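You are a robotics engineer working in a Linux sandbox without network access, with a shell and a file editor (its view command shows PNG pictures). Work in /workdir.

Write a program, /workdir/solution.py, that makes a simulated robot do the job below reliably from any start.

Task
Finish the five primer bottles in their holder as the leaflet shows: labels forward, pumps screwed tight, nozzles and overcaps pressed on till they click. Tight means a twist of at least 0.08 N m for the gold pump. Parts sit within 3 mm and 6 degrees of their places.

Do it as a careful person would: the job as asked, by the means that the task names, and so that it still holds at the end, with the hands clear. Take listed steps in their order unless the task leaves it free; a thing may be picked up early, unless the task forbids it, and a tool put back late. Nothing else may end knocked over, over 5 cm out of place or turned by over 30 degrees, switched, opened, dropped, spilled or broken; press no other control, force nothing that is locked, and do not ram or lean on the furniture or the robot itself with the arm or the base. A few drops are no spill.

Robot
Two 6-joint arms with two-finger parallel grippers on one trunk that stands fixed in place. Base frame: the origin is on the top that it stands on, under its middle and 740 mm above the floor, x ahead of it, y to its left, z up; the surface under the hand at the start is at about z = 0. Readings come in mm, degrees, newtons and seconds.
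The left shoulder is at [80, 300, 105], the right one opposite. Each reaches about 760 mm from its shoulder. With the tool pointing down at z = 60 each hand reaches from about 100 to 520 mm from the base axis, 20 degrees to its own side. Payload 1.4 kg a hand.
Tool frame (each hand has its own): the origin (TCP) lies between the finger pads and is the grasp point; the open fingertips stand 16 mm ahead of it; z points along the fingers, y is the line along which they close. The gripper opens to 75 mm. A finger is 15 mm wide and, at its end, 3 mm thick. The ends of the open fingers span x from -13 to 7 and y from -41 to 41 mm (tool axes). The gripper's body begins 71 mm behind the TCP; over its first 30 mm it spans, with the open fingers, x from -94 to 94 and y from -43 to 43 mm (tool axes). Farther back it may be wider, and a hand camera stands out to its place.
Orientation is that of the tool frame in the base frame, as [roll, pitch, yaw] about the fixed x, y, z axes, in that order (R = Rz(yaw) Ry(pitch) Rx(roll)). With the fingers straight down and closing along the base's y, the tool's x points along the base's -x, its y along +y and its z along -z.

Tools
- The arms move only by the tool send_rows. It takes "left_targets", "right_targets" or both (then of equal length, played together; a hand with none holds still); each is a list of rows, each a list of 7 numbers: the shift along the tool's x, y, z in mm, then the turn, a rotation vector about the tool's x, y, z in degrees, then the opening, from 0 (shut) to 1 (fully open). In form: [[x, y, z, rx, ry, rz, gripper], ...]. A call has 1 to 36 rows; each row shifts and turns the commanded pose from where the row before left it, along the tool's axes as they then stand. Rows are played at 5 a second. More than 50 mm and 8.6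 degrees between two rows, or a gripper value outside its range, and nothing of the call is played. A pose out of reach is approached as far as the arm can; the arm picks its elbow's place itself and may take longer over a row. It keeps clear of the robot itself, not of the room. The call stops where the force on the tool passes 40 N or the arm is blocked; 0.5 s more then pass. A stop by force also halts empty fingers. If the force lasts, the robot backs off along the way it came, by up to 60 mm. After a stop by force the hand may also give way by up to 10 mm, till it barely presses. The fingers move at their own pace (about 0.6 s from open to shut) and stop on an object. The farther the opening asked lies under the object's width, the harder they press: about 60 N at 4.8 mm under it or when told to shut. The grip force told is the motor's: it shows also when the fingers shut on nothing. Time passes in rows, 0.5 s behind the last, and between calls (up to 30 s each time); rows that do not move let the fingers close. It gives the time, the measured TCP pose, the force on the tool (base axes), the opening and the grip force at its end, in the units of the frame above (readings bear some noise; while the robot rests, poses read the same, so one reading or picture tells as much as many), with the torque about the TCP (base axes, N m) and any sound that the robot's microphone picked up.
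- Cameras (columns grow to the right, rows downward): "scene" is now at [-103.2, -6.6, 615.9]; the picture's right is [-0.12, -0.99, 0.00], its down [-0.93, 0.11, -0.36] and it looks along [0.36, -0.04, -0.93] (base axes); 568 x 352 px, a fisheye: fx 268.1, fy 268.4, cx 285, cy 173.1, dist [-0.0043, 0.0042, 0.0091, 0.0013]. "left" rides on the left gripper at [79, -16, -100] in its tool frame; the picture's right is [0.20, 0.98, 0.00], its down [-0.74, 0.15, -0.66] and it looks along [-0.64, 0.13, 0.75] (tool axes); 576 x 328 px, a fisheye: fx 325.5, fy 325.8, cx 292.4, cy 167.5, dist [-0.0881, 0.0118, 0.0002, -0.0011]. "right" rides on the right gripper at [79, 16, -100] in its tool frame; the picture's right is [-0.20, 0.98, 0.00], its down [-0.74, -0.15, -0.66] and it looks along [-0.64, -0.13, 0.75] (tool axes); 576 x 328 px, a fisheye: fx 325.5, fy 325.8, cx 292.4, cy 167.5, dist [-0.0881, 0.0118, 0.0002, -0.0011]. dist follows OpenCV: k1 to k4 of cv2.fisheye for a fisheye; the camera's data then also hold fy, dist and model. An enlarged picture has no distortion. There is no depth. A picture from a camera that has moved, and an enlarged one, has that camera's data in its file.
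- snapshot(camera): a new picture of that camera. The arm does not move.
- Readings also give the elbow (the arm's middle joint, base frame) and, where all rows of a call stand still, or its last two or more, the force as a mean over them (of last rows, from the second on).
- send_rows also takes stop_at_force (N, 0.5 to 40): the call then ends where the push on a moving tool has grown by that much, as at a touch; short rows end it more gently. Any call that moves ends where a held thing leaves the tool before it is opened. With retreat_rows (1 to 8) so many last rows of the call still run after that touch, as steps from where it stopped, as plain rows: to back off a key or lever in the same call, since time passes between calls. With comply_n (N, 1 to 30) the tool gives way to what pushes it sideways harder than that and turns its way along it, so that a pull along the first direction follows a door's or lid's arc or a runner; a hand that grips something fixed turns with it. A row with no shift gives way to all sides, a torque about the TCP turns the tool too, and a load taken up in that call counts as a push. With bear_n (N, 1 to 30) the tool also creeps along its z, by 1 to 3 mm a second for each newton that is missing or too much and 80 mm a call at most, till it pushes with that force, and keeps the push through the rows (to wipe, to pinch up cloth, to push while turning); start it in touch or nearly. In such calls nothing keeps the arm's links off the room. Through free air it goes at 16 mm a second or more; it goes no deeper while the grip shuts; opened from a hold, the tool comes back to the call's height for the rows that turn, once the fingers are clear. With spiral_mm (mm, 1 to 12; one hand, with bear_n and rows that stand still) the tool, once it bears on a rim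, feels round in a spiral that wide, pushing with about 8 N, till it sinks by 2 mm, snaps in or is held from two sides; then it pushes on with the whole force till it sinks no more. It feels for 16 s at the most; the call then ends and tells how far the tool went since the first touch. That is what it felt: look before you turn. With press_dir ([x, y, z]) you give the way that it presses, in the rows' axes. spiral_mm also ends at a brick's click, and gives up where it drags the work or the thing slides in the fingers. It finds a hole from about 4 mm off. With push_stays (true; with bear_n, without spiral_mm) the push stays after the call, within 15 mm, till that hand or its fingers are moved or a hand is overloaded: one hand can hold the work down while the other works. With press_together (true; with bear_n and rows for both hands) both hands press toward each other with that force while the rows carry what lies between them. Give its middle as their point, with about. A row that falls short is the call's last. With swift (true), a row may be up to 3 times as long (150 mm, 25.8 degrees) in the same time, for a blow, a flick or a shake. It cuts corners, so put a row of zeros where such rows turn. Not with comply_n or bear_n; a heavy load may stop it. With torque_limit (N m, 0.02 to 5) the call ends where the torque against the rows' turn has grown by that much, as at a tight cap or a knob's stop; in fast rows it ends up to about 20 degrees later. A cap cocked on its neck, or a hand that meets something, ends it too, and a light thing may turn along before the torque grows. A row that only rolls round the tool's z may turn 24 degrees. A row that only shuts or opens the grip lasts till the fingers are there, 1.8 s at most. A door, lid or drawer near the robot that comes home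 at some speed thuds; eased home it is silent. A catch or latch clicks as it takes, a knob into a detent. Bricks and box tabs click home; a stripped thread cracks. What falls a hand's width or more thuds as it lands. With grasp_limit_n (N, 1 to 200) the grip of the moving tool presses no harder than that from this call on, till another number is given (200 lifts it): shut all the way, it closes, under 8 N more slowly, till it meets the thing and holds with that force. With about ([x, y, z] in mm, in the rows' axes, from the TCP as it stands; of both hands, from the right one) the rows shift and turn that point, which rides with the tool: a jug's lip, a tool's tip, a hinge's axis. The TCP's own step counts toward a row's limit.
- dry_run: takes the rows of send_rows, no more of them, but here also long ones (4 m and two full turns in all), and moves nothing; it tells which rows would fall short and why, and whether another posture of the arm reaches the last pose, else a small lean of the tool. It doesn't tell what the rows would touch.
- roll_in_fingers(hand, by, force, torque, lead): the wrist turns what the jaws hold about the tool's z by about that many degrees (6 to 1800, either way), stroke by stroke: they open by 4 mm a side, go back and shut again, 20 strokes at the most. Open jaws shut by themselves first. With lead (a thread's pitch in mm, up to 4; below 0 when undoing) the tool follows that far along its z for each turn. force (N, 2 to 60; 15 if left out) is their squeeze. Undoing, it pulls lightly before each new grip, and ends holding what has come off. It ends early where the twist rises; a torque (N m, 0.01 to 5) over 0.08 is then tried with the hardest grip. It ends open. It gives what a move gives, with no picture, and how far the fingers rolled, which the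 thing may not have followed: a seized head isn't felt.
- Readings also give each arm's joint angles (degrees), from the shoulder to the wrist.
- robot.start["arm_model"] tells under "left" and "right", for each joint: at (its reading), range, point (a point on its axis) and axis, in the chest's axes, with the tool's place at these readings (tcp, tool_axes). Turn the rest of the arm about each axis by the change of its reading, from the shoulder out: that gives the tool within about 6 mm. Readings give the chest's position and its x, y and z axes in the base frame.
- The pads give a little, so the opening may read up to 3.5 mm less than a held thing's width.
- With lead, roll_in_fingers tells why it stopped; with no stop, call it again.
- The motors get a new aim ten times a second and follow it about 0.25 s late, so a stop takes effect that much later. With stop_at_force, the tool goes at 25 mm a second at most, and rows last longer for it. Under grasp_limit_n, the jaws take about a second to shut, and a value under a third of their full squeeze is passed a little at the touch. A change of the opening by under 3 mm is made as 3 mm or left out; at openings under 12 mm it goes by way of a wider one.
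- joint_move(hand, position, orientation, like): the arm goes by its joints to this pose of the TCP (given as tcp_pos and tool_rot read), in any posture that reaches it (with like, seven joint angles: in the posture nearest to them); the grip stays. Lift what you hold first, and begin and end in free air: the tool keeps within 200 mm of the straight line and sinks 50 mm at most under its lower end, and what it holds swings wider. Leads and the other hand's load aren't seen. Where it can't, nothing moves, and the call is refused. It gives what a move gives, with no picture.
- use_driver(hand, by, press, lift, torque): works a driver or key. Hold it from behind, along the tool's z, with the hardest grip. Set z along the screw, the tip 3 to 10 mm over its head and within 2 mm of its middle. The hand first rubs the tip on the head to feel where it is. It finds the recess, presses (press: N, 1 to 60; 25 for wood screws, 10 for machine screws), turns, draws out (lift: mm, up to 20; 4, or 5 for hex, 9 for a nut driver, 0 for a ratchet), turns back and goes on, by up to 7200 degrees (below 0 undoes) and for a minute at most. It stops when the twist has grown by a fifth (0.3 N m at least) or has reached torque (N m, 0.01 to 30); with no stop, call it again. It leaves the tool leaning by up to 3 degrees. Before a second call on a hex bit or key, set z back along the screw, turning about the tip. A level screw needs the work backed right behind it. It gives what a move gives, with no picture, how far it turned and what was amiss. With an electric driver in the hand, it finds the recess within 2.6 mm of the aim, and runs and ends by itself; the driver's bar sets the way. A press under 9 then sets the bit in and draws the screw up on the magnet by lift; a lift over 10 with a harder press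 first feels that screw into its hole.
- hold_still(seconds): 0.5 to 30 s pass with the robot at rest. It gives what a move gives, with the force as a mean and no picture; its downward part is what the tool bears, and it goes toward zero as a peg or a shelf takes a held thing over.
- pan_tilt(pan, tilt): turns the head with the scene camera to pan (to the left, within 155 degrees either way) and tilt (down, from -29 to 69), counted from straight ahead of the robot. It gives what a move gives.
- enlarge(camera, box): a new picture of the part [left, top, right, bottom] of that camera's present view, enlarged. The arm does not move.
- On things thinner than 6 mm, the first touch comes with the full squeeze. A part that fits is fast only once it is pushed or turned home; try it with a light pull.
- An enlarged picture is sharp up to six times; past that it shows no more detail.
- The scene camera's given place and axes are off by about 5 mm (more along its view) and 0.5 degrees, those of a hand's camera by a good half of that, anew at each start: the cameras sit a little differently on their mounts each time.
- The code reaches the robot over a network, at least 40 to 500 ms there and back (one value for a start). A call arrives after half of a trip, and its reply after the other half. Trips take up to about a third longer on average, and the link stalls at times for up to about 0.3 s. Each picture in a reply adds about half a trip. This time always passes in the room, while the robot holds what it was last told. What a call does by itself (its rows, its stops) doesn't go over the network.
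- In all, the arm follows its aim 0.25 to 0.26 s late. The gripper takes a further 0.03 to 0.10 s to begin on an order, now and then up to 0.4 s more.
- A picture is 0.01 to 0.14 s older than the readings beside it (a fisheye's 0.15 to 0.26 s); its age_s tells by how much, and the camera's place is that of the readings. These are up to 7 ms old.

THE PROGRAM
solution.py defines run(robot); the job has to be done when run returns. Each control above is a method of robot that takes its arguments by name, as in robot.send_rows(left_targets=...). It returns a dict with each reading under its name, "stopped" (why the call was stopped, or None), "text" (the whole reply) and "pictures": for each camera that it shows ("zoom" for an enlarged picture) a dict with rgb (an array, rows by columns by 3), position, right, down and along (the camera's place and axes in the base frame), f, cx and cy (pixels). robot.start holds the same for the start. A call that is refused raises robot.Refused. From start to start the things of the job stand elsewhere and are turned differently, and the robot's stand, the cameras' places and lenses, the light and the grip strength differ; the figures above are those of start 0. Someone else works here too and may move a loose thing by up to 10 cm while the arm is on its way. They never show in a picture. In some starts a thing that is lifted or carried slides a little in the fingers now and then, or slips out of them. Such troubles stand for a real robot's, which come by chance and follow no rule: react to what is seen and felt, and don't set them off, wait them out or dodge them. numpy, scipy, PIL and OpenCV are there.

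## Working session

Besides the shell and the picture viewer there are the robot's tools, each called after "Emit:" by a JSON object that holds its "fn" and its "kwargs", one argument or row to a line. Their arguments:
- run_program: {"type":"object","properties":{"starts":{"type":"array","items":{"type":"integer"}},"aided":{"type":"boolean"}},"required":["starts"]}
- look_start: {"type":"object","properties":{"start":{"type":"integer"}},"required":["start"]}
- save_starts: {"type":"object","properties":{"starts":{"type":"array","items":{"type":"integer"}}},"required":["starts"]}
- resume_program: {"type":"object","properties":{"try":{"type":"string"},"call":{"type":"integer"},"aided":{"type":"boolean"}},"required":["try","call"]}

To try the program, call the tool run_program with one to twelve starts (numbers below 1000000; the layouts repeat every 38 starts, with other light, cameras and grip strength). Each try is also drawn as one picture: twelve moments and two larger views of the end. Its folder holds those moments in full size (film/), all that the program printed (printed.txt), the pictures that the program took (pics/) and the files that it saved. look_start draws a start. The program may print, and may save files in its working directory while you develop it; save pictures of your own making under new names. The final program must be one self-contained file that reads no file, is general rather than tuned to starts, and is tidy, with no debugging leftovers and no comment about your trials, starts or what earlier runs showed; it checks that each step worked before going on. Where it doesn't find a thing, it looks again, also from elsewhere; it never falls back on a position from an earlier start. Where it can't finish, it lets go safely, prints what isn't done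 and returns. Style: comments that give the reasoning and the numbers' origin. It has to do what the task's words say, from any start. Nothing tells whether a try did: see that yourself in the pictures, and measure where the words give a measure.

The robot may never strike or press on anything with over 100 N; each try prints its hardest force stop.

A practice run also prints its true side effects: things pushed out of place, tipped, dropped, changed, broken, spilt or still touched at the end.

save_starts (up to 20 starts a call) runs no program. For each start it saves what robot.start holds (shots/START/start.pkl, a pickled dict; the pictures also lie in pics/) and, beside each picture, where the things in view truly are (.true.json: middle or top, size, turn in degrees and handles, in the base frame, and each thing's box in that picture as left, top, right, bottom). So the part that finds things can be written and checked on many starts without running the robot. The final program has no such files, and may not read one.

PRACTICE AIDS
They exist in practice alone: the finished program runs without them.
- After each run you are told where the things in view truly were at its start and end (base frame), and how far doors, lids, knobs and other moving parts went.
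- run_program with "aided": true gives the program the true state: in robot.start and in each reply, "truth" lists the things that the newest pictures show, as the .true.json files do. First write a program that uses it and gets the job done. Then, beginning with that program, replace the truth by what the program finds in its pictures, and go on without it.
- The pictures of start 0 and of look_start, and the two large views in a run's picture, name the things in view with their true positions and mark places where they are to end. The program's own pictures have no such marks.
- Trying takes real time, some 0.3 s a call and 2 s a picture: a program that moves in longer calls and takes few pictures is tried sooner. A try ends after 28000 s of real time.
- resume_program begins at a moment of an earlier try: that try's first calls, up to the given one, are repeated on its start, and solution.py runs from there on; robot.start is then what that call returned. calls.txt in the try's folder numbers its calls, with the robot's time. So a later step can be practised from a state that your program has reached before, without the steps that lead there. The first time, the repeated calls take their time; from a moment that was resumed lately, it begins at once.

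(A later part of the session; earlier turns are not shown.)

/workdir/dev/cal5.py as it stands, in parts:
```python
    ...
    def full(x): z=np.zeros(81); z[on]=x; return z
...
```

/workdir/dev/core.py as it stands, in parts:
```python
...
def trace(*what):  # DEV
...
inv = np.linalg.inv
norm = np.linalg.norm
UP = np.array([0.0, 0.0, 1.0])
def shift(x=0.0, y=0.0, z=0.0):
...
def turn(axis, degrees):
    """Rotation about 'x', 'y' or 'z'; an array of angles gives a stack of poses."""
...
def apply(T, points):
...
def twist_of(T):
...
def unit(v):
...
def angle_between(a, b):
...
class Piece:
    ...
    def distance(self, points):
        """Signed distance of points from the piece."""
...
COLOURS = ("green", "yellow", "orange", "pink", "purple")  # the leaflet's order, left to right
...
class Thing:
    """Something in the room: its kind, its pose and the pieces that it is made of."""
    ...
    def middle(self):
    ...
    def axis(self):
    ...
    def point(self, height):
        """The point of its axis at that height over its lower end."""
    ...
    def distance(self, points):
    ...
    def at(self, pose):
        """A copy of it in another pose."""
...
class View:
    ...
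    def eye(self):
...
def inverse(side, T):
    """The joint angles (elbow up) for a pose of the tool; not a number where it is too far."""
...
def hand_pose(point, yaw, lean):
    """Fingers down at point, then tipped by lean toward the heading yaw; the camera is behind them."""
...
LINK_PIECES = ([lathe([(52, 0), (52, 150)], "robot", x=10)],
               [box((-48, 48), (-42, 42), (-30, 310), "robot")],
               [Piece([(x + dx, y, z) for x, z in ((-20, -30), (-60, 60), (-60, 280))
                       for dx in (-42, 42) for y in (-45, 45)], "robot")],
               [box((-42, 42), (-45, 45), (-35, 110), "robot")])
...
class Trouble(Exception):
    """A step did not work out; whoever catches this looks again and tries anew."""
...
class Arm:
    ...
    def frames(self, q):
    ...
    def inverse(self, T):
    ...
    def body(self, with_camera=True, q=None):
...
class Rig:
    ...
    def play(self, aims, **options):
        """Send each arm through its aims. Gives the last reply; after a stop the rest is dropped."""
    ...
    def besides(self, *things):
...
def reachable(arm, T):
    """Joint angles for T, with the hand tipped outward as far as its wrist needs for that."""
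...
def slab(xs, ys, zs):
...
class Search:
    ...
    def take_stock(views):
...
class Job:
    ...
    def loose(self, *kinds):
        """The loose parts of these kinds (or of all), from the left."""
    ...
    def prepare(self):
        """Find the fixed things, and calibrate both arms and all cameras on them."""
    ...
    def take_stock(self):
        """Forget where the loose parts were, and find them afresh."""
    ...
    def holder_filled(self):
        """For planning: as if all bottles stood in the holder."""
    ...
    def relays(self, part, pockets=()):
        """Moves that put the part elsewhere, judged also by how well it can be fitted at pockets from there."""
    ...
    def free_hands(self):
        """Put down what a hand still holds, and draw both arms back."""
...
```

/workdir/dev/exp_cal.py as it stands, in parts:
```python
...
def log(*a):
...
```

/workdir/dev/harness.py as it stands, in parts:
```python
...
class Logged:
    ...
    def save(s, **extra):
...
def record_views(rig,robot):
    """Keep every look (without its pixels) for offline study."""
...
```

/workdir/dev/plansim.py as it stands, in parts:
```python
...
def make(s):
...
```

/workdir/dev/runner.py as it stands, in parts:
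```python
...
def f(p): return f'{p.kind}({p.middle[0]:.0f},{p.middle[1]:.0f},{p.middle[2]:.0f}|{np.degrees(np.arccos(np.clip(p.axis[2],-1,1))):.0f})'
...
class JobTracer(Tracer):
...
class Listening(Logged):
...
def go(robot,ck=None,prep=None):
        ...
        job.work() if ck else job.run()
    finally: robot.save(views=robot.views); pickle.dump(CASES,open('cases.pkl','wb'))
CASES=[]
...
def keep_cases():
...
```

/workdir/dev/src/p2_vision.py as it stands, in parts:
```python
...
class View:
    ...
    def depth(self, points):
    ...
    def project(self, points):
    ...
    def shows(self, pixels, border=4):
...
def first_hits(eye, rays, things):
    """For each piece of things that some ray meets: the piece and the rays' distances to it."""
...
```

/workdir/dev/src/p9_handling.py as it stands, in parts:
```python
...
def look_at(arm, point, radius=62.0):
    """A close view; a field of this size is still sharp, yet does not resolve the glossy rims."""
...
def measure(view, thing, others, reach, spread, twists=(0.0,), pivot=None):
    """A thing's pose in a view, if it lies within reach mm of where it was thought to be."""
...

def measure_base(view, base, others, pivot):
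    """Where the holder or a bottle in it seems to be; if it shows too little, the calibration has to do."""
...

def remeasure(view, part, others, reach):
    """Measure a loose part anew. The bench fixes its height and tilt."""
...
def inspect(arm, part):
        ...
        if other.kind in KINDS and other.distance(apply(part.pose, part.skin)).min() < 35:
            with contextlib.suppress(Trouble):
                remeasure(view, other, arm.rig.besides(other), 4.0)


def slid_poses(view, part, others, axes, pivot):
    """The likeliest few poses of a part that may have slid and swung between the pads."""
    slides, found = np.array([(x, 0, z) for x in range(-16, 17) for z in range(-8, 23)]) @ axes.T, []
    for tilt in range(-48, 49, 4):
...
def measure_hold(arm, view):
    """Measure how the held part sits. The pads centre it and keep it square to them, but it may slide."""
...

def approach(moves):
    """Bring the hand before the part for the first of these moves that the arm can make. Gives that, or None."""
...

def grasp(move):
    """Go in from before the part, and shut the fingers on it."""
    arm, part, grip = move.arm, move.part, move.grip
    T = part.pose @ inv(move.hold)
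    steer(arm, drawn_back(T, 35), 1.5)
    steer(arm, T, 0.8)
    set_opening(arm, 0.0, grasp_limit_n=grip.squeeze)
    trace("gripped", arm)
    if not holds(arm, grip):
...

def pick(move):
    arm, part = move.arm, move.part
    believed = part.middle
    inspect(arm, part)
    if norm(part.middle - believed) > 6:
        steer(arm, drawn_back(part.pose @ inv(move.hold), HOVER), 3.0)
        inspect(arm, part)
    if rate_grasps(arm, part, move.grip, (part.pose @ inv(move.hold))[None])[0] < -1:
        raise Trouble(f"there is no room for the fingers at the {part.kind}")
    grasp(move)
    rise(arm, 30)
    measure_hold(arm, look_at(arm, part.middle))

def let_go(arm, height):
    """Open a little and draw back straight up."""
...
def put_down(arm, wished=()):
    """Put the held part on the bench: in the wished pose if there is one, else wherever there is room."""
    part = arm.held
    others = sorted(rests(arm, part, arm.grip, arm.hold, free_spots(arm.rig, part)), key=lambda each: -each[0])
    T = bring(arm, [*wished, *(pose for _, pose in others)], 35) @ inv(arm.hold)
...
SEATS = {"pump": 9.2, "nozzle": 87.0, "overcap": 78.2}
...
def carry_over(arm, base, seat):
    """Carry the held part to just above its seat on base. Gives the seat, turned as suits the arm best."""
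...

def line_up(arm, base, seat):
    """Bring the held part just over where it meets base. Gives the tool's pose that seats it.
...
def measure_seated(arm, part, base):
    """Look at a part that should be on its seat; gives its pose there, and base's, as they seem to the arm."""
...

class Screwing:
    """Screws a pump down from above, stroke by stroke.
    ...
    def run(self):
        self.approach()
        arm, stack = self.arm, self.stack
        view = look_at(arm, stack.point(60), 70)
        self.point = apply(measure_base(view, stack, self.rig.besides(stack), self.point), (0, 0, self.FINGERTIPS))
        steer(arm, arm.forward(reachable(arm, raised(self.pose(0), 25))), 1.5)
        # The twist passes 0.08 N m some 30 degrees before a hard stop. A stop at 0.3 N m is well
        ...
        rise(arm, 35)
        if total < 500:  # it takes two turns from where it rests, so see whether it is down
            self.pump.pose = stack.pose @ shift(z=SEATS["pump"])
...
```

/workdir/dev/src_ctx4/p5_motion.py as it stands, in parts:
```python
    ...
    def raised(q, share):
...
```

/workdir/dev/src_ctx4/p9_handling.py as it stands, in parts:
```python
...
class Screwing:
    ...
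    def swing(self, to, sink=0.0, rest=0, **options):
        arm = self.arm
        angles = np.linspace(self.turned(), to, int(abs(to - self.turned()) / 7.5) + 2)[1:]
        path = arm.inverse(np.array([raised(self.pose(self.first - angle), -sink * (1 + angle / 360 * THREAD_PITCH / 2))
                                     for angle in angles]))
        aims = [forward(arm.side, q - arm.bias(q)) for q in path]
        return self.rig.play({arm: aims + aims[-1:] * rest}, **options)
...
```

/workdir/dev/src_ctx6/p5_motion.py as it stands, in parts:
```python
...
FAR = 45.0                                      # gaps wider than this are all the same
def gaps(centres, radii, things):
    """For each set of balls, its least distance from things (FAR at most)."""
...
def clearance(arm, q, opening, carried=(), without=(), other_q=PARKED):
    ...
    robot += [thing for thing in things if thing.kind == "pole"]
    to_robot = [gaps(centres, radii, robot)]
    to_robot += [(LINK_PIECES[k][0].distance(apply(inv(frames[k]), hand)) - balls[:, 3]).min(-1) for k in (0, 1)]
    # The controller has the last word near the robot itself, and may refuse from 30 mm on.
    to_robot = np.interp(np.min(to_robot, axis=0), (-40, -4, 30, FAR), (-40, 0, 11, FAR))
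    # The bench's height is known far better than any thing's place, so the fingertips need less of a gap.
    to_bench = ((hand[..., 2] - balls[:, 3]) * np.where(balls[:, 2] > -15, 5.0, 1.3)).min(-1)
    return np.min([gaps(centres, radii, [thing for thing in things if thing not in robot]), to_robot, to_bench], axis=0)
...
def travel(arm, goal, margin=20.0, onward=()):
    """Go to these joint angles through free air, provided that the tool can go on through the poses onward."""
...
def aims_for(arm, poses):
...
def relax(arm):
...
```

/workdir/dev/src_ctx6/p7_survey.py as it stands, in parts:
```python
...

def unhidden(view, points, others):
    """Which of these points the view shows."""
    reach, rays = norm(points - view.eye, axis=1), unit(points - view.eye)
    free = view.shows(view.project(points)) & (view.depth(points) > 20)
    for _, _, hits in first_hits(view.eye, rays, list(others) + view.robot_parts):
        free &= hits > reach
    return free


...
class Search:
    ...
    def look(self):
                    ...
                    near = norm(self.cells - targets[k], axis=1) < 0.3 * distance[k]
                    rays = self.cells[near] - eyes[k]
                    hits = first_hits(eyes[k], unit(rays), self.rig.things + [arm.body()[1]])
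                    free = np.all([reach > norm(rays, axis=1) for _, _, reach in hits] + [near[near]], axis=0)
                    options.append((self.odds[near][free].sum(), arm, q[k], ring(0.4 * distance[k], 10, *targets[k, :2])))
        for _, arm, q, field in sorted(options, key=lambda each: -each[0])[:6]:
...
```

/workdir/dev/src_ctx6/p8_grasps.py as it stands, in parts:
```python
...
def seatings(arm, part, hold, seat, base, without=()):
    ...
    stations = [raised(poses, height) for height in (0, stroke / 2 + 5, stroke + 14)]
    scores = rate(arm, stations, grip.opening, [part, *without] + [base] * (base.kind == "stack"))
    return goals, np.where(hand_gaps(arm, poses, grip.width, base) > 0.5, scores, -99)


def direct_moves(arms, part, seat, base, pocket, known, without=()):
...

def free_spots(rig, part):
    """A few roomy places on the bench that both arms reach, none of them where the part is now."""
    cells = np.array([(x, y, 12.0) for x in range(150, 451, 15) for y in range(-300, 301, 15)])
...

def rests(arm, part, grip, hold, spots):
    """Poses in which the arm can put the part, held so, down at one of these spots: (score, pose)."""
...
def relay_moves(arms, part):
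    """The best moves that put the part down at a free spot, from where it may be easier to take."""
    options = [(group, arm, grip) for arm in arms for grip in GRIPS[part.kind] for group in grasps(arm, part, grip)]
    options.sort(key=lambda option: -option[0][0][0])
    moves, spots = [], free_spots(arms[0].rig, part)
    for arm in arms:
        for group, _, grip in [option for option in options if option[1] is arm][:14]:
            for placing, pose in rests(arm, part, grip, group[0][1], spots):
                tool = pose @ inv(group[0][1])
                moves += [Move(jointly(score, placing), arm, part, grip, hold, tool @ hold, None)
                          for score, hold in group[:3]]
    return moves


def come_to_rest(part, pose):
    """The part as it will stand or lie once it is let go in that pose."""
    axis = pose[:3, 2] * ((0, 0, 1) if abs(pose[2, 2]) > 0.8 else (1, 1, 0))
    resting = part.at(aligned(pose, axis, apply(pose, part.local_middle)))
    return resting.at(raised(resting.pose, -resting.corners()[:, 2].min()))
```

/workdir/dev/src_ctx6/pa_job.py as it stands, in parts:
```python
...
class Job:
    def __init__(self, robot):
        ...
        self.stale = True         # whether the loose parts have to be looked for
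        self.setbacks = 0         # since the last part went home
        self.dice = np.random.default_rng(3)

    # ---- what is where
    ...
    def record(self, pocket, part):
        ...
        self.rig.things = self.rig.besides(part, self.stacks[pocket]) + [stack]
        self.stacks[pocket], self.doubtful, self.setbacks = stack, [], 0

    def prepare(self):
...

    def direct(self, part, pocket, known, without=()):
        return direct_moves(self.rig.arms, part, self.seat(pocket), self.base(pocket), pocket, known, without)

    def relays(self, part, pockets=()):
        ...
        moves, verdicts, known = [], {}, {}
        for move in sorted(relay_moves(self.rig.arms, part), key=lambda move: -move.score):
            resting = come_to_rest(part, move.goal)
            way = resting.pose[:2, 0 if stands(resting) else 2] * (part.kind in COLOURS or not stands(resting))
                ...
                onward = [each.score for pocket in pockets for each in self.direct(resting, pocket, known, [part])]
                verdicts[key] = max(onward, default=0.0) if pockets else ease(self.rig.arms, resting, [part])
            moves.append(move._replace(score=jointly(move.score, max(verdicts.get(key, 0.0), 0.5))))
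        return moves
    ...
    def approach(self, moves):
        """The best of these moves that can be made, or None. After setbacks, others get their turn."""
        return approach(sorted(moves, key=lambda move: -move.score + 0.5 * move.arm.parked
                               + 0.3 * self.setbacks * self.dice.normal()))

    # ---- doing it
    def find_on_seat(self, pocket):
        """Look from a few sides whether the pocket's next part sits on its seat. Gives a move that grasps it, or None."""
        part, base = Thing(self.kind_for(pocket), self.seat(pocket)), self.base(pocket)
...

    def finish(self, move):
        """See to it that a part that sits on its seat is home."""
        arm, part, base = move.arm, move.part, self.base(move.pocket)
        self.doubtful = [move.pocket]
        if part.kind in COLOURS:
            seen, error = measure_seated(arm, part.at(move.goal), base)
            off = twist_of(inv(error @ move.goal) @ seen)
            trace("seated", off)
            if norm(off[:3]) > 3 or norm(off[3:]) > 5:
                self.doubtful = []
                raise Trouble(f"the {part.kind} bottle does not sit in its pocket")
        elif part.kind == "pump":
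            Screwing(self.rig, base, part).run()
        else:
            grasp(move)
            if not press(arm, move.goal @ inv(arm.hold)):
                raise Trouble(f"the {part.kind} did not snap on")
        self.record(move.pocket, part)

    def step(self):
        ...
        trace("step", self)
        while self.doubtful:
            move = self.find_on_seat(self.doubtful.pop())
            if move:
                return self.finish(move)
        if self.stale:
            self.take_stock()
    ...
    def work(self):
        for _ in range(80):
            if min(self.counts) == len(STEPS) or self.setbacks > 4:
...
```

```bash
cd /workdir/dev; python - <<'E'
from sub import sub
s=open('src/p9_handling.py').read()
# ---- approach and pick
a=s.index('def measure_base'); b=s.index('def remeasure'); s=s[:a]+s[b:]
a=s.index('def approach(moves)'); b=s.index('def grasp(move)')
s=s[:a]+'''def vantage(move):
    """The tool's pose from which to measure the part: right before the grasp or, if it is hidden from there, swung round it."""
    arm, part, T = move.arm, move.part, move.part.pose @ inv(move.hold)
    poses = np.array([drawn_back(T @ turn("y", swing), HOVER + abs(swing)) for swing in (0, -20, 20, -40, 40, -60, 60)])
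    points, others = apply(part.pose, part.skin), arm.rig.besides(part)
    shown = np.array([in_sight((pose @ arm.mount)[:3, 3], points, others).mean() for pose in poses])
    shown[1:] *= rate(arm, [poses[1:]], move.grip.opening) > 3
    return poses[np.minimum(shown, 0.6).argmax()]


def approach(moves):
    """Bring the hand before the part for the first of these moves that the arm can make. Gives that, or None."""
    failed = collections.defaultdict(list)
    for move in moves:
        arm, T = move.arm, move.part.pose @ inv(move.hold)
        if len(failed[arm]) < 40 and not any(abs(arm.inverse(T) - q).max() < 7 for q in failed[arm]):
            take_turn(arm)
            arm.opening = move.grip.opening
            try:
                travel(arm, arm.inverse(vantage(move)), onward=[drawn_back(T, HOVER), drawn_back(T, -3)])
                return move
            except NoWay:
                failed[arm].append(arm.inverse(T))
    return None


'''+s[b:]
s=s.replace('''    T = part.pose @ inv(move.hold)
    steer(arm, drawn_back(T, 35), 1.5)
''','''    T = part.pose @ inv(move.hold)
    if angle_between(arm.pose[:3, 2], T[:3, 2]) > 15:
        travel(arm, arm.inverse(drawn_back(T, HOVER)), margin=12.0)
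    steer(arm, drawn_back(T, 35), 1.5)
''').replace('''        steer(arm, drawn_back(part.pose @ inv(move.hold), HOVER), 3.0)
''','''        steer(arm, shift(*part.middle - believed) @ arm.pose, 3.0)
''')
# ---- fitting
a=s.index('def line_up'); b=s.index('class Screwing')
s=s[:a]+'''class Fitting:
    """Brings a part to its seat on base, which is the holder or a bottle in it."""

    def __init__(self, arm, part, base, seat):
        self.arm, self.part, self.base, self.seat = arm, part, base, seat
        self.error = np.eye(4)  # by which base and seat seem to be displaced, to the arm as it now stands
        self.stroke = STROKES[part.kind]

    def tool(self, height):
        """The tool's pose that holds the part so high over its seat."""
        return raised(self.error @ self.seat @ inv(self.arm.hold), height)

    def height(self):
        return self.part.pose[2, 3] - (self.error @ self.seat)[2, 3]

    def find_base(self, view, pivot):
        """Measure where base seems to be; if it shows too little, what is known so far has to do."""
        with contextlib.suppress(Trouble):
            seen = measure(view, self.base.at(self.error @ self.base.pose), self.arm.rig.besides(self.base),
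                           4, (2, 2, 1, 0.3, 0.3, 0.7), pivot=pivot)
            self.error = seen @ inv(self.base.pose)

    def find_on_seat(self):
        """Measure the part, which is not held and should be on its seat; gives its twist from there."""
        pivot = self.part.point(GRIPS[self.part.kind][0].height)
        view = look_at(self.arm, pivot, 75)
        self.find_base(view, pivot)
        others = self.arm.rig.besides(self.part, self.base) + [self.base.at(self.error @ self.base.pose)]
        self.part.pose = measure(view, self.part.at(self.error @ self.seat), others, 8, (0.7, 0.7, 6, 2, 2, 3), pivot=pivot)
        return twist_of(inv(self.error @ self.seat) @ self.part.pose)

    def line_up(self, look_height, height, lead=0.0):
        """Look from look_height, and then bring the part to that height, true to the axis at lead over its end.

        Part and base are measured in one picture, so that what is left of the arm's errors drops out.
        """
        arm, part, entry = self.arm, self.part, apply(self.seat, (0, 0, self.stroke))
        steer(arm, self.tool(look_height), 4.0)
        view = look_at(arm, (entry + part.middle) / 2, 55 + part.radius * 0.8)
        measure_hold(arm, view)
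        self.find_base(view, entry)
        steer(arm, self.tool(height), 0.9 if part.kind == "pump" else 0.6, point=apply(arm.hold, (0, 0, lead)))

    def push(self, overshoot, force):
        """Aim at most so far past the seat, till the hand feels that force or a snap is heard.

        The arm gives by 1 to 3 mm for each newton, so the force grows gently.
        """
        arm, snaps, start = self.arm, self.arm.rig.snaps, self.height()
        heights = np.linspace(start, -overshoot, int((start + overshoot) / 3.5) + 2)[1:]
        for some in np.array_split(heights, max(len(heights) // 3, 1)):
            reply = arm.rig.play({arm: aims_for(arm, [self.tool(height) for height in some])})
            felt = reply[arm.name + "_ft_force"][2]
            trace("push", some[-1], self.height(), felt, arm.rig.snaps - snaps)
            if arm.rig.snaps > snaps or reply["stopped"] or felt > force or self.height() < -8:
                break
        relax(arm)
        return arm.rig.snaps > snaps

    def insert(self):
        """Lower the held bottle or pump till it rests on its seat, and let go."""
        for _ in range(3):
            self.line_up(self.stroke + 13, self.stroke + 4)
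            with contextlib.suppress(Blocked):
                if self.part.kind == "pump":  # the thin tube finds its way, but the collar has little play
                    self.line_up(20, 14, lead=52)
                self.push(6, 12)
                if abs(self.height()) < 4:
                    return let_go(self.arm, 30)
            relax(self.arm)
        raise Trouble(f"the {self.part.kind} does not go in")

    def press(self):
        """Press the held nozzle or overcap till it snaps on, which takes 10 to 13 N. Tells whether it did."""
        return self.push(90, 28)

    def press_on(self):
        """Once the part may have entered it is raised but little, and let go in any case: it would take the bottle along."""
        self.line_up(self.stroke + 13, self.stroke + 4)
        try:
            for _ in range(2):
                if self.press():
                    return
                self.line_up(min(self.stroke, self.height() + 8) + 3, min(self.stroke, self.height() + 8) + 2)
            if not self.press():
                raise Trouble(f"the {self.part.kind} did not snap on")
        finally:
            let_go(self.arm, 25)


'''+s[b:]
s=s.replace('''        arm, stack = self.arm, self.stack
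        view = look_at(arm, stack.point(60), 70)
        self.point = apply(measure_base(view, stack, self.rig.besides(stack), self.point), (0, 0, self.FINGERTIPS))
''','''        arm = self.arm
        fitting = Fitting(arm, self.pump, self.stack, raised(self.stack.pose, SEATS["pump"]))
        fitting.find_base(look_at(arm, self.stack.point(60), 70), self.point)
        self.point = apply(fitting.error, self.point)
''')
a=s.index('        if total < 500:')
s=s[:a]+'''        if total < 500 and fitting.find_on_seat()[2] > 2.5:  # it takes two turns from where it rests
            raise Trouble("the pump is stuck before it is down")
'''
open('src/p9_handling.py','w').write(s)

sub('p7_survey.py','''def unhidden(view, points, others):
    """Which of these points the view shows."""
    reach, rays = norm(points - view.eye, axis=1), unit(points - view.eye)
    free = view.shows(view.project(points)) & (view.depth(points) > 20)
    for _, _, hits in first_hits(view.eye, rays, list(others) + view.robot_parts):
        free &= hits > reach
    return free
''','''def in_sight(eye, points, things):
    """Which of these points none of the things hides from eye."""
    reach, free = norm(points - eye, axis=1), np.ones(len(points), bool)
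    for _, _, hits in first_hits(eye, unit(points - eye), things):
        free &= hits > reach
    return free


def unhidden(view, points, others):
    """Which of these points the view shows."""
    in_field = view.shows(view.project(points)) & (view.depth(points) > 20)
    return in_field & in_sight(view.eye, points, others + view.robot_parts)
''','''                    rays = self.cells[near] - eyes[k]
                    hits = first_hits(eyes[k], unit(rays), self.rig.things + [arm.body()[1]])
                    free = np.all([reach > norm(rays, axis=1) for _, _, reach in hits] + [near[near]], axis=0)
''','''                    free = in_sight(eyes[k], self.cells[near], self.rig.things + [arm.body()[1]])
''')
sub('p5_motion.py','''    to_robot = [gaps(centres, radii, robot)]
    to_robot += [(LINK_PIECES[k][0].distance(apply(inv(frames[k]), hand)) - balls[:, 3]).min(-1) for k in (0, 1)]
    # The controller has the last word near the robot itself, and may refuse from 30 mm on.
    to_robot = np.interp(np.min(to_robot, axis=0), (-40, -4, 30, FAR), (-40, 0, 11, FAR))
''','''    to_robot = [gaps(centres, radii, robot)]
    to_robot += [(LINK_PIECES[k][0].distance(apply(inv(frames[k]), hand)) - balls[:, 3]).min(-1) for k in (0, 1)]
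    # The robot's pieces are generous, and near them the controller has the last word: it may
    # refuse from 30 mm on, and may allow 15 mm of seeming overlap.
    to_robot = np.interp(np.min(to_robot, axis=0), (-40, -16, -4, 30, FAR), (-24, 0, 2, 11, FAR))
''')
sub('p8_grasps.py','''    scores = rate(arm, stations, grip.opening, [part, *without] + [base] * (base.kind == "stack"))
''','''    scores = rate(arm, stations, grip.opening, [part, *without] + [base] * (base.kind == "stack"))
    if part.kind != "pump":  # seen from right above, the part would hide its seat
        scores *= np.interp(angle_between((inv(hold) @ arm.mount)[:3, 3], UP), (7, 22), (0.7, 1))
''','''    """The best moves that put the part down at a free spot, from where it may be easier to take."""
    options = [(group, arm, grip) for arm in arms for grip in GRIPS[part.kind] for group in grasps(arm, part, grip)]
    options.sort(key=lambda option: -option[0][0][0])
    moves, spots = [], free_spots(arms[0].rig, part)
    for arm in arms:
        for group, _, grip in [option for option in options if option[1] is arm][:14]:
            for placing, pose in rests(arm, part, grip, group[0][1], spots):
                tool = pose @ inv(group[0][1])
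                moves += [Move(jointly(score, placing), arm, part, grip, hold, tool @ hold, None)
                          for score, hold in group[:3]]
    return moves
''','''    """The best moves that put the part down at a free spot, from where it may be easier to take."""
    moves, spots = [], free_spots(arms[0].rig, part)
    for arm in arms:
        options = [(group, grip) for grip in GRIPS[part.kind] for group in grasps(arm, part, grip)]
        for group, grip in sorted(options, key=lambda option: -option[0][0][0])[:14 if part.kind == "pump" else 30]:
            for placing, pose in rests(arm, part, grip, group[0][1], spots):
                tool = pose @ inv(group[0][1])
                moves += [Move(jointly(score, placing), arm, part, grip, hold, tool @ hold, None)
                          for score, hold in group[:5]]
    return moves


def righting(arms, part, known, without):
    """The score of the best move that stands a lying part up; known keeps what has been worked out already."""
    best, grip = 0.0, GRIPS[part.kind][0]
    for arm in arms:
        for score, hold in (group[0] for group in grasps(arm, part, grip, without)):
            key = (arm, "up", *np.round(hold[:3, 2], 2))
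            if key not in known:
                placings = rests(arm, without[0], grip, hold, free_spots(arm.rig, part))
                known[key] = max((placing for placing, pose in placings if pose[2, 2] > 0.8), default=0.0)
            best = max(best, min(score, known[key]))
    return best
''','''def free_spots(rig, part):
    """A few roomy places on the bench that both arms reach, none of them where the part is now."""''','''def free_spots(rig):
    """A few roomy places on the bench that both arms reach."""''','free_spots(arms[0].rig, part)','free_spots(arms[0].rig)','free_spots(arm.rig, part)','free_spots(arm.rig)',
'''    groups = collections''' if False else '''def righting(arms, part, known, without):
    """The score of the best move that stands a lying part up; known keeps what has been worked out already."""''','''def righting(arms, part, lying, known):
    """The score of the best move that would stand the part up if it lay so; known keeps what has been worked out."""''','grasps(arm, part, grip, without)):\n            key = (arm, "up"','grasps(arm, lying, grip, [part])):\n            key = (arm, "up"','rests(arm, without[0], grip','rests(arm, part, grip')
sub('p9_handling.py','free_spots(arm.rig, part)','free_spots(arm.rig)')
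sub('pa_job.py','''        self.setbacks = 0         # since the last part went home
        self.dice = np.random.default_rng(3)
''','''        self.setbacks = 0         # since the last part went home
        self.tried = []           # the tool's poses at the grasps that were tried since then
''','''        self.stacks[pocket], self.doubtful, self.setbacks = stack, [], 0
''','''        self.stacks[pocket], self.doubtful, self.setbacks, self.tried = stack, [], 0, []
''','''    def direct(self, part, pocket, known, without=()):
        return direct_moves(self.rig.arms, part, self.seat(pocket), self.base(pocket), pocket, known, without)
''','''    def wiser(self, moves):
        """These moves, with those marked down that are like one that has been tried in vain."""
        def times_tried(T):
            return sum(norm(T[:3, 3] - other[:3, 3]) < 25 and norm(twist_of(inv(T) @ other)[3:]) < 25 for other in self.tried)

        return [move._replace(score=move.score * 0.5 ** times_tried(move.part.pose @ inv(move.hold))) for move in moves]

    def direct(self, part, pocket, known, without=()):
        return self.wiser(direct_moves(self.rig.arms, part, self.seat(pocket), self.base(pocket), pocket, known, without))
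''','''        for move in sorted(relay_moves(self.rig.arms, part), key=lambda move: -move.score):
''','''        for move in sorted(self.wiser(relay_moves(self.rig.arms, part)), key=lambda move: -move.score):
''','''                verdicts[key] = max(onward, default=0.0) if pockets else ease(self.rig.arms, resting, [part])
''','''                if part.kind != "pump" and not stands(resting):
                    onward.append(0.7 * righting(self.rig.arms, part, resting, known))
                verdicts[key] = max(onward, default=0.0) if pockets else ease(self.rig.arms, resting, [part])
''','''        """The best of these moves that can be made, or None. After setbacks, others get their turn."""
        return approach(sorted(moves, key=lambda move: -move.score + 0.5 * move.arm.parked
                               + 0.3 * self.setbacks * self.dice.normal()))
''','''        """The best of these moves that can be made, or None."""
        return approach(sorted(moves, key=lambda move: -move.score + 0.5 * move.arm.parked))
''','''        """Look from a few sides whether the pocket's next part sits on its seat. Gives a move that grasps it, or None."""''','''        """Look from a few sides whether the pocket's next part sits on its seat, and if so, get it home."""''',
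'''            with contextlib.suppress(Trouble):
                part.pose, error = measure_seated(move.arm, part, base)
                return move._replace(goal=error @ move.goal)
            moves = [other for other in moves if angle_between(other.hold[1, :3], move.hold[1, :3]) > 50]
        self.rig.things.remove(part)
        return None
''','''            fitting = Fitting(move.arm, part, base, move.goal)
            try:
                fitting.find_on_seat()
            except Trouble:
                moves = [other for other in moves if angle_between(other.hold[1, :3], move.hold[1, :3]) > 50]
            else:
                return self.finish(move, fitting)
        self.rig.things.remove(part)
''','''    def finish(self, move):
        """See to it that a part that sits on its seat is home."""
        arm, part, base = move.arm, move.part, self.base(move.pocket)
        self.doubtful = [move.pocket]
        if part.kind in COLOURS:
            seen, error = measure_seated(arm, part.at(move.goal), base)
            off = twist_of(inv(error @ move.goal) @ seen)
            trace("seated", off)
            if norm(off[:3]) > 3 or norm(off[3:]) > 5:
                self.doubtful = []
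                raise Trouble(f"the {part.kind} bottle does not sit in its pocket")
        elif part.kind == "pump":
            Screwing(self.rig, base, part).run()
        else:
            grasp(move)
            if not press(arm, move.goal @ inv(arm.hold)):
                raise Trouble(f"the {part.kind} did not snap on")
        self.record(move.pocket, part)
''','''    def finish(self, move, fitting):
        """See to it that a part that sits on its seat is home."""
        part, self.doubtful = move.part, [move.pocket]
        if part.kind in COLOURS:
            off = fitting.find_on_seat()
            trace("seated", off)
            if norm(off[:3]) > 3.5 or norm(off[3:]) > 5:
                self.doubtful = []
                raise Trouble(f"the {part.kind} bottle does not sit in its pocket")
        elif part.kind == "pump":
            Screwing(self.rig, fitting.base, part).run()
        else:
            was_down = fitting.height() < 1  # then it may have snapped on before
            grasp(move)
            snapped = fitting.press()
            let_go(move.arm, 25)
            if not snapped and not was_down:
                raise Trouble(f"the {part.kind} did not snap on")
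        self.record(move.pocket, part)
''','''        while self.doubtful:
            move = self.find_on_seat(self.doubtful.pop())
            if move:
                return self.finish(move)
''','''        if self.doubtful:
            return self.find_on_seat(self.doubtful.pop())
''','''        pick(move)
        if move.pocket is None:
            return put_down(move.arm, [move.goal])
        base = self.base(move.pocket)
        seat = carry_over(move.arm, base, move.goal)
        self.doubtful = [move.pocket]
        if move.part.kind in ("nozzle", "overcap"):
            press_on(move.arm, base, seat)
            return self.record(move.pocket, move.part)
        insert(move.arm, base, seat)
        self.finish(move._replace(goal=seat))
''','''        self.tried.append(move.part.pose @ inv(move.hold))
        pick(move)
        if move.pocket is None:
            return put_down(move.arm, [move.goal])
        base = self.base(move.pocket)
        fitting = Fitting(move.arm, move.part, base, carry_over(move.arm, base, move.goal))
        self.doubtful = [move.pocket]
        if move.part.kind in ("nozzle", "overcap"):
            fitting.press_on()
            return self.record(move.pocket, move.part)
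        fitting.insert()
        self.finish(move, fitting)
''','''        for _ in range(80):''','''        for _ in range(90):''')
E
python build.py; python plansim.py 2 11
```

```text
2 22s 1:pump(165,-97,12|90)->pump(150,0,12|90) r slant0 bank0 w25 s8.5 | 1:pump(291,-226,12|90)->mp(150,-30,12|90) r slant8 bank0 w4 s5.4 | 1:pump(153,-294,12|90)->mp(150,-30,12|90) r slant24 bank24 w4 s1.6 LOW
11 33s 0:pink(154,283,38|0)->nk(285,-135,38|0) l slant37 bank0 w34 s1.0 | 1:pump(573,-20,12|90)->p(285,-135,12|90) r slant32 bank24 w4 s7.2 | 1:pump(335,-1,12|90)->mp(150,105,12|90) l slant37 bank36 w4 s3.1 | 1:pump(150,105,12|90)->p(300,-195,12|90) r slant8 bank0 w25 s7.7 LOW nozzle(245,23,7|0)r slant30 bank0 w16 s5.4 overcap(628,-13,15|0)r slant45 bank0 w25 s4.7
```

```bash
cd /workdir/dev; cat > exp_drop.py <<'E'
"""Put small parts upside down or drop them, and photograph the outcome."""
from runner import *
def photos(job,part,tag,leans=(0,22,-15,35)):
    g=job.rig; rng=np.random.default_rng(int(abs(part.middle[0]))); g.robot.tag=tag
    for lean in leans:
        opts=[]
        for arm in g.arms:
            T=drawn_back(hand_pose(part.middle,rng.uniform(0,360,30),np.full(30,lean)),HOVER+8); sc=rate(arm,[T],40.)
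            opts+=[(min(s,8)+(not arm.parked)+rng.uniform(0,.5),arm,t) for s,t in zip(sc,T) if s>3]
        for _,arm,t in sorted(opts,key=lambda o:-o[0])[:4]:
            try: take_turn(arm); arm.opening=40.; travel(arm,arm.inverse(t))
            except Trouble: continue
            v=look_at(arm,part.middle,74); g.robot.shots.append((v.n,tag,part.kind,part.pose.copy())); break
    g.robot.tag=None
def exp(robot):
    robot=Listening(robot); robot.views=[]; robot.shots=[]; keep_cases()
    try:
        job=Job(robot); g=job.rig; record_views(g,robot); tr=JobTracer(g,robot); tr.t0=time.time(); tr.base=0
        job.prepare(); job.take_stock(); rng=np.random.default_rng(int(os.getcwd().split('start')[-1]))
        def best(kind,skip): return sorted((p for p in job.loose(kind) if p not in skip),key=lambda p:-round(ease(g.arms,p))+norm(p.middle[:2]-(230,0))/500)[0]
        done=[]
        for kind,pocket,count in (('nozzle',2,2),('overcap',2,3)):
            p=best(kind,done); done.append(p); photos(job,p,'up',(0,22))
            p.pose=p.pose@shift(z=2*p.local_middle[2])@turn('x',180)
            try:
                for _ in range(4):
                    with job.holder_filled():
                        job.counts[pocket]=count; moves=job.relays(p,[pocket]); job.counts[pocket]=0
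                    m=job.approach(moves); trace('move',job,m,None); pick(m); put_down(m.arm,[m.goal])
                    photos(job,p,'down' if p.axis[2]>.8 else 'lying')
                    if p.axis[2]>.8: break
            except Trouble as e: trace('trouble',job,e); job.free_hands()
        for kind in ('nozzle','overcap','pump','nozzle','overcap','pump','nozzle','overcap','green','orange'):
            try:
                p=best(kind,done); done.append(p); m=job.approach([m for m in relay_moves(g.arms,p) if m.score>5]); pick(m); a=m.arm
                spot=free_spots(g)[rng.integers(3)]; T=m.goal@inv(a.hold); T=shift(*(spot-apply(m.goal,p.local_middle))*(1,1,0))@T
                travel(a,reachable(a,raised(T,rng.uniform(70,150))),15.)
                d=np.r_[rng.uniform(-25,25,2),0]; aims=aims_for(a,[shift(*d*k)@a.pose for k in (1,2,3)]); a.opening=60.; log('drop',f(p),d); a.held=None
                g.play({a:aims+aims[-1:]}); g.things.remove(p); g.things.append(Thing('other',shift(*spot),[slab((-40,40),(-40,40),(0,30))]))
            except (Trouble,AttributeError) as e: trace('trouble',job,e); job.free_hands()
        g.things=[t for t in g.things if not(t.kind=='other' and len(t.pieces)==1 and t.pieces[0].half[2]==15)]
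        old=[p.middle for p in job.loose() if p not in done[:2]]; trace('step',job); job.take_stock()
        for p in job.loose('nozzle','overcap'):
            if min(norm(p.middle-o) for o in old)>10: photos(job,p,'dropped',(0,22))
        job.free_hands()
    finally: robot.save(views=robot.views,shots=robot.shots); pickle.dump(CASES,open('cases.pkl','wb'))
E
cat > ../solution.py <<'E'
import sys; sys.path.insert(0,'/workdir/dev')
from exp_drop import *
def run(robot): exp(robot)
E
python -c "import exp_drop"
```

```text
(no output)
```

Emit:
{"fn": "run_program", "kwargs": {
  "starts": [38,39,41,45]
}}

```text
start 38: the program crashed; ended at 222 s after 154 calls; force stops 0; side effects: none; picture: runs/029_start38/film.png
truly, at the start (base frame, mm): green primer bottle middle [292.0, 362.0, 38.0], turned 12.0 degrees; yellow primer bottle middle [423.0, 209.0, 38.0], turned 169.0 degrees; orange primer bottle middle [285.0, 285.0, 38.0], turned 2.0 degrees; pink primer bottle middle [209.0, 177.0, 38.0], turned -145.0 degrees; purple primer bottle middle [417.0, -66.0, 38.0], turned 22.0 degrees; gold pump middle [429.0, -19.0, 13.0], turned 13.0 degrees; white nozzle middle [213.0, 310.0, 7.0], turned -11.0 degrees; round overcap middle [145.0, -9.0, 15.0], turned -153.0 degrees; gold pump middle [483.0, -159.0, 12.0], turned 132.0 degrees; round overcap middle [172.0, -327.0, 15.0], turned -60.0 degrees; gold pump middle [150.0, -191.0, 12.0], turned 175.0 degrees; white nozzle middle [104.0, -122.0, 7.0], turned -68.0 degrees; round overcap middle [317.0, -298.0, 15.0], turned -124.0 degrees; gold pump middle [529.0, -294.0, 12.0], turned -41.0 degrees; white nozzle middle [155.0, 161.0, 7.0], turned 89.0 degrees; round overcap middle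 [238.0, -41.0, 15.0], turned -56.0 degrees
truly, at the end (base frame, mm): green primer bottle middle [292.0, 362.0, 38.0], turned 12.0 degrees; yellow primer bottle middle [423.0, 209.0, 38.0], turned 169.0 degrees; orange primer bottle middle [285.0, 285.0, 38.0], turned 2.0 degrees; pink primer bottle middle [209.0, 177.0, 38.0], turned -145.0 degrees; purple primer bottle middle [417.0, -66.0, 38.0], turned 22.0 degrees; gold pump middle [429.0, -19.0, 13.0], turned 13.0 degrees; white nozzle middle [213.0, 310.0, 7.0], turned -11.0 degrees; round overcap middle [145.0, -9.0, 15.0], turned -153.0 degrees; gold pump middle [483.0, -159.0, 12.0], turned 132.0 degrees; white nozzle middle [230.0, 103.0, 7.0], turned -93.0 degrees; round overcap middle [172.0, -327.0, 15.0], turned -60.0 degrees; gold pump middle [150.0, -191.0, 12.0], turned 175.0 degrees; round overcap middle [317.0, -298.0, 15.0], turned -124.0 degrees; gold pump middle [529.0, -294.0, 12.0], turned -41.0 degrees; white nozzle middle [155.0, 161.0, 7.0], turned 89.0 degrees; round overcap middle [238.0, -41.0, 15.0], turned -56.0 degrees
Traceback (most recent call last):
  File "solution.py", line 3, in run
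    def run(robot): exp(robot)
                    ~~~^^^^^^^
  File "/workdir/dev/exp_drop.py", line 29, in exp
    m=job.approach(moves); trace('move',job,m,None); pick(m); put_down(m.arm,[m.goal])
                           ~~~~~^^^^^^^^^^^^^^^^^^^
  File "/workdir/dev/core.py", line 19, in trace
    if HOOK: HOOK[0](*what)  # DEV
             ~~~~~~~^^^^^^^
  File "/workdir/dev/runner.py", line 13, in __call__
    m=a[1]; log('==',t,f(m.part),how(m),'->',a[2] if a[2] is not None else f(m.part.at(m.goal)),a[0].counts)
                         ^^^^^^
AttributeError: 'NoneType' object has no attribute 'part'

start 39: the program crashed; ended at 151 s after 101 calls; force stops 0; side effects: none; picture: runs/029_start39/film.png
truly, at the start (base frame, mm): green primer bottle middle [385.0, 267.0, 38.0], turned 159.0 degrees; yellow primer bottle middle [457.0, 328.0, 38.0], turned -82.0 degrees; orange primer bottle middle [425.0, 185.0, 38.0], turned -35.0 degrees; pink primer bottle middle [93.0, 152.0, 38.0], turned 128.0 degrees; purple primer bottle middle [476.0, 42.0, 38.0], turned 66.0 degrees; gold pump middle [454.0, -131.0, 12.0], turned 80.0 degrees; round overcap middle [308.0, -248.0, 15.0], turned 113.0 degrees; gold pump middle [260.0, -140.0, 13.0], turned -40.0 degrees; white nozzle middle [68.0, -62.0, 7.0], turned -91.0 degrees; round overcap middle [250.0, -298.0, 15.0], turned 162.0 degrees; gold pump middle [530.0, -260.0, 12.0], turned 83.0 degrees; white nozzle middle [280.0, 313.0, 7.0], turned -40.0 degrees; round overcap middle [426.0, -77.0, 15.0], turned 116.0 degrees; gold pump middle [386.0, 83.0, 12.0], turned -161.0 degrees; round overcap middle [421.0, -6.0, 15.0], turned -169.0 degrees; gold pump middle [168.0, -94.0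, 12.0], turned -75.0 degrees
truly, at the end (base frame, mm): green primer bottle middle [385.0, 267.0, 38.0], turned 159.0 degrees; yellow primer bottle middle [457.0, 328.0, 38.0], turned -82.0 degrees; orange primer bottle middle [425.0, 185.0, 38.0], turned -35.0 degrees; pink primer bottle middle [93.0, 152.0, 38.0], turned 128.0 degrees; purple primer bottle middle [476.0, 42.0, 38.0], turned 66.0 degrees; gold pump middle [454.0, -131.0, 12.0], turned 80.0 degrees; white nozzle middle [214.0, 7.0, 7.0], turned 144.0 degrees; round overcap middle [308.0, -248.0, 15.0], turned 113.0 degrees; gold pump middle [260.0, -140.0, 13.0], turned -40.0 degrees; white nozzle middle [68.0, -62.0, 7.0], turned -91.0 degrees; round overcap middle [250.0, -298.0, 15.0], turned 162.0 degrees; white nozzle middle [280.0, 313.0, 7.0], turned -40.0 degrees; round overcap middle [426.0, -77.0, 15.0], turned 116.0 degrees; gold pump middle [386.0, 83.0, 12.0], turned -161.0 degrees; white nozzle middle [212.0, 131.0, 7.0], turned 156.0 degrees; round overcap middle [421.0, -6.0, 15.0], turned -169.0 degrees
Traceback (most recent call last):
  File "solution.py", line 3, in run
    def run(robot): exp(robot)
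                    ~~~^^^^^^^
  File "/workdir/dev/exp_drop.py", line 29, in exp
    m=job.approach(moves); trace('move',job,m,None); pick(m); put_down(m.arm,[m.goal])
                           ~~~~~^^^^^^^^^^^^^^^^^^^
  File "/workdir/dev/core.py", line 19, in trace
    if HOOK: HOOK[0](*what)  # DEV
             ~~~~~~~^^^^^^^
  File "/workdir/dev/runner.py", line 13, in __call__
    m=a[1]; log('==',t,f(m.part),how(m),'->',a[2] if a[2] is not None else f(m.part.at(m.goal)),a[0].counts)
                         ^^^^^^
AttributeError: 'NoneType' object has no attribute 'part'

start 41: the program crashed; ended at 126 s after 101 calls; force stops 0; side effects: none; picture: runs/029_start41/film.png
truly, at the start (base frame, mm): green primer bottle middle [353.0, 171.0, 38.0], turned -96.0 degrees; yellow primer bottle middle [298.0, 418.0, 38.0], turned 23.0 degrees; orange primer bottle middle [253.0, 286.0, 38.0], turned 59.0 degrees; pink primer bottle middle [385.0, 474.0, 38.0], turned 74.0 degrees; purple primer bottle middle [287.0, 349.0, 38.0], turned 24.0 degrees; gold pump middle [111.0, -159.0, 12.0], turned -149.0 degrees; white nozzle middle [442.0, 332.0, 7.0], turned -26.0 degrees; round overcap middle [136.0, -220.0, 15.0], turned 128.0 degrees; gold pump middle [411.0, 98.0, 12.0], turned -89.0 degrees; white nozzle middle [239.0, 117.0, 7.0], turned 127.0 degrees; round overcap middle [533.0, -178.0, 15.0], turned 44.0 degrees; gold pump middle [169.0, -47.0, 12.0], turned 115.0 degrees; white nozzle middle [195.0, 47.0, 7.0], turned -131.0 degrees; round overcap middle [361.0, -350.0, 15.0], turned -160.0 degrees; gold pump middle [506.0, -72.0, 13.0], turned 82.0 degrees; white nozzle middle [185.0, 234.0, 7.0], turned -95.0 degrees
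truly, at the end (base frame, mm): green primer bottle middle [353.0, 171.0, 38.0], turned -96.0 degrees; yellow primer bottle middle [298.0, 418.0, 38.0], turned 23.0 degrees; orange primer bottle middle [253.0, 286.0, 38.0], turned 59.0 degrees; pink primer bottle middle [385.0, 474.0, 38.0], turned 74.0 degrees; purple primer bottle middle [287.0, 349.0, 38.0], turned 24.0 degrees; gold pump middle [111.0, -159.0, 12.0], turned -149.0 degrees; white nozzle middle [442.0, 332.0, 7.0], turned -26.0 degrees; round overcap middle [136.0, -220.0, 15.0], turned 128.0 degrees; gold pump middle [411.0, 98.0, 12.0], turned -89.0 degrees; white nozzle middle [239.0, 117.0, 7.0], turned 127.0 degrees; round overcap middle [533.0, -178.0, 15.0], turned 44.0 degrees; gold pump middle [169.0, -47.0, 12.0], turned 115.0 degrees; white nozzle middle [195.0, 47.0, 7.0], turned -131.0 degrees; gold pump middle [506.0, -72.0, 13.0], turned 82.0 degrees; white nozzle middle [185.0, 234.0, 7.0], turned -95.0 degrees; round overcap middle [447.0, -26.0, 15.0], turned -116.0 degrees
Traceback (most recent call last):
  File "solution.py", line 3, in run
    def run(robot): exp(robot)
                    ~~~^^^^^^^
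  File "/workdir/dev/exp_drop.py", line 29, in exp
    m=job.approach(moves); trace('move',job,m,None); pick(m); put_down(m.arm,[m.goal])
                           ~~~~~^^^^^^^^^^^^^^^^^^^
  File "/workdir/dev/core.py", line 19, in trace
    if HOOK: HOOK[0](*what)  # DEV
             ~~~~~~~^^^^^^^
  File "/workdir/dev/runner.py", line 13, in __call__
    m=a[1]; log('==',t,f(m.part),how(m),'->',a[2] if a[2] is not None else f(m.part.at(m.goal)),a[0].counts)
                         ^^^^^^
AttributeError: 'NoneType' object has no attribute 'part'

start 45: the program crashed; ended at 211 s after 147 calls; force stops 0; side effects: none; picture: runs/029_start45/film.png
truly, at the start (base frame, mm): green primer bottle middle [347.0, 123.0, 38.0], turned -89.0 degrees; yellow primer bottle middle [432.0, -91.0, 38.0], turned -117.0 degrees; orange primer bottle middle [144.0, 83.0, 38.0], turned -33.0 degrees; pink primer bottle middle [273.0, 233.0, 38.0], turned -41.0 degrees; purple primer bottle middle [429.0, 61.0, 38.0], turned -149.0 degrees; gold pump middle [398.0, -410.0, 12.0], turned 17.0 degrees; round overcap middle [218.0, -170.0, 15.0], turned 94.0 degrees; gold pump middle [191.0, -394.0, 12.0], turned -26.0 degrees; round overcap middle [283.0, -372.0, 15.0], turned -150.0 degrees; gold pump middle [498.0, -406.0, 12.0], turned 7.0 degrees; white nozzle middle [380.0, 73.0, 7.0], turned -94.0 degrees; round overcap middle [375.0, -86.0, 15.0], turned -97.0 degrees; gold pump middle [130.0, -136.0, 12.0], turned 104.0 degrees; white nozzle middle [313.0, -163.0, 7.0], turned 106.0 degrees; round overcap middle [512.0, -234.0, 15.0], turned 106.0 degrees; gold pump middle [303.0, -115.0, 12.0], turned -179.0 degrees
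truly, at the end (base frame, mm): green primer bottle middle [347.0, 123.0, 38.0], turned -89.0 degrees; yellow primer bottle middle [432.0, -91.0, 38.0], turned -117.0 degrees; orange primer bottle middle [144.0, 83.0, 38.0], turned -33.0 degrees; pink primer bottle middle [273.0, 233.0, 38.0], turned -41.0 degrees; purple primer bottle middle [429.0, 61.0, 38.0], turned -149.0 degrees; white nozzle middle [36.0, -102.0, 7.0], turned 141.0 degrees; round overcap middle [218.0, -170.0, 15.0], turned 94.0 degrees; gold pump middle [191.0, -394.0, 12.0], turned -26.0 degrees; white nozzle middle [147.0, -35.0, 7.0], turned 118.0 degrees; round overcap middle [283.0, -372.0, 15.0], turned -150.0 degrees; white nozzle middle [380.0, 73.0, 7.0], turned -94.0 degrees; gold pump middle [130.0, -136.0, 12.0], turned 104.0 degrees; gold pump middle [303.0, -115.0, 12.0], turned -179.0 degrees; white nozzle middle [83.0, 36.0, 7.0], turned -72.0 degrees; leaflet middle [586.0, 55.0, 133.0], turned -91.0 degrees
Traceback (most recent call last):
  File "solution.py", line 3, in run
    def run(robot): exp(robot)
                    ~~~^^^^^^^
  File "/workdir/dev/exp_drop.py", line 29, in exp
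    m=job.approach(moves); trace('move',job,m,None); pick(m); put_down(m.arm,[m.goal])
                           ~~~~~^^^^^^^^^^^^^^^^^^^
  File "/workdir/dev/core.py", line 19, in trace
    if HOOK: HOOK[0](*what)  # DEV
             ~~~~~~~^^^^^^^
  File "/workdir/dev/runner.py", line 13, in __call__
    m=a[1]; log('==',t,f(m.part),how(m),'->',a[2] if a[2] is not None else f(m.part.at(m.goal)),a[0].counts)
                         ^^^^^^
AttributeError: 'NoneType' object has no attribute 'part'
```

```bash
cd /workdir/dev; cat > t42.py <<'E'
from plansim import *
job=make(0); g=job.rig; g.things=[t for t in g.things if t.kind not in KINDS]
for kind in ('nozzle','overcap','green'):
    h=Thing(kind,np.eye(4)).local_middle[2]; r=SHAPES[kind][0].half[0]
    for name,P in (('down',shift(180,60,2*h)@turn('x',180)),('lying',shift(180,60,r)@turn('z',-60)@turn('y',90)@shift(z=-h)),('lying2',shift(180,60,r)@turn('z',120)@turn('y',90)@shift(z=-h))):
        p=Thing(kind,P); g.things.append(p); arm=g.arms[0]; grip=GRIPS[kind][0]; out=[]
        for group in grasps(arm,p,grip):
            s,hold=group[0]; up=np.degrees(np.arctan2(-hold[0,2],-hold[2,2])); T=p.pose@inv(hold)
            R=rests(arm,p,grip,hold,free_spots(g)); bs={}
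            for sc,pose in R: k='U' if pose[2,2]>.8 else 'L'; bs[k]=max(bs.get(k,0),sc)
            out.append(f'{up:.0f}:{s:.1f}'+''.join(f' {k}{v:.1f}' for k,v in bs.items()))
        print(kind,name,' | '.join(out)); g.things.remove(p)
E
python t42.py
```

```text
nozzle down -180:11.2 | -172:11.3 | 172:11.2
nozzle lying 75:10.5 L5.7 | 83:11.0 L5.7 | 90:11.2 L5.6 | 98:11.3 L5.7 | 105:11.3 L5.7 | 113:11.2 L5.8 | 120:7.1 L5.8 | 128:2.5 L5.8 | 135:3.9 L5.8
nozzle lying2 -105:10.5 L5.7 | -97:11.0 L5.7 | -90:11.2 L5.6 | -82:11.3 L5.7 | -75:11.3 L5.7 | -68:11.2 L5.8 | -60:6.5 L5.8 | -52:2.4 U7.9 L5.8 | -45:3.9 U3.3 L5.8
overcap down -180:11.7 | -172:11.3 | -165:11.3 | -158:11.2 | -150:11.2 | -142:11.1 L4.3 | -135:11.0 L4.8 | 142:3.6 L4.7 | 150:9.3 | 158:10.6 | 165:11.2 | 172:11.2
overcap lying 75:10.9 L5.9 | 83:11.4 L5.9 | 90:11.8 L5.9 | 98:11.7 L5.9 | 105:11.6 L5.9 | 113:11.5 L5.9 | 120:8.3 L5.9 | 128:2.8 L5.9 | 135:4.2 L5.9
overcap lying2 -105:10.9 L5.9 | -97:11.5 L5.9 | -90:11.8 L5.9 | -82:11.7 L5.9 | -75:11.6 L5.9 | -68:11.5 L5.9 | -60:6.0 L5.9 | -52:2.2 U9.1 L5.9 | -45:3.6 U10.0 L5.9
green down -180:11.8 | -180:11.8 | -172:11.7 | -172:11.7 | -165:11.3 | -165:11.6 | -158:6.1 | -158:11.5 | -150:0.8 | -150:11.3 | -142:8.0 L4.5 | -135:7.3 L5.0 | -128:9.7 L5.5 | 150:6.0 | 158:10.9 | 165:11.6 | 165:10.6 | 172:11.6 | 172:11.3
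green lying 75:10.4 L5.9 | 83:11.4 L5.9 | 90:11.8 L5.9 | 98:11.7 L5.9 | 105:11.6 L5.9 | 113:11.5 L5.9 | 120:10.4 L5.9 | 128:3.0 L5.9 | 135:7.7 L5.9
green lying2 -105:10.9 L5.9 | -97:11.5 L5.9 | -90:11.8 L5.9 | -82:11.7 L5.9 | -75:11.6 L5.9 | -68:11.3 L5.9 | -60:5.2 L5.9 | -52:1.5 U11.1 L5.9 | -45:2.8 U11.3 L5.9
```

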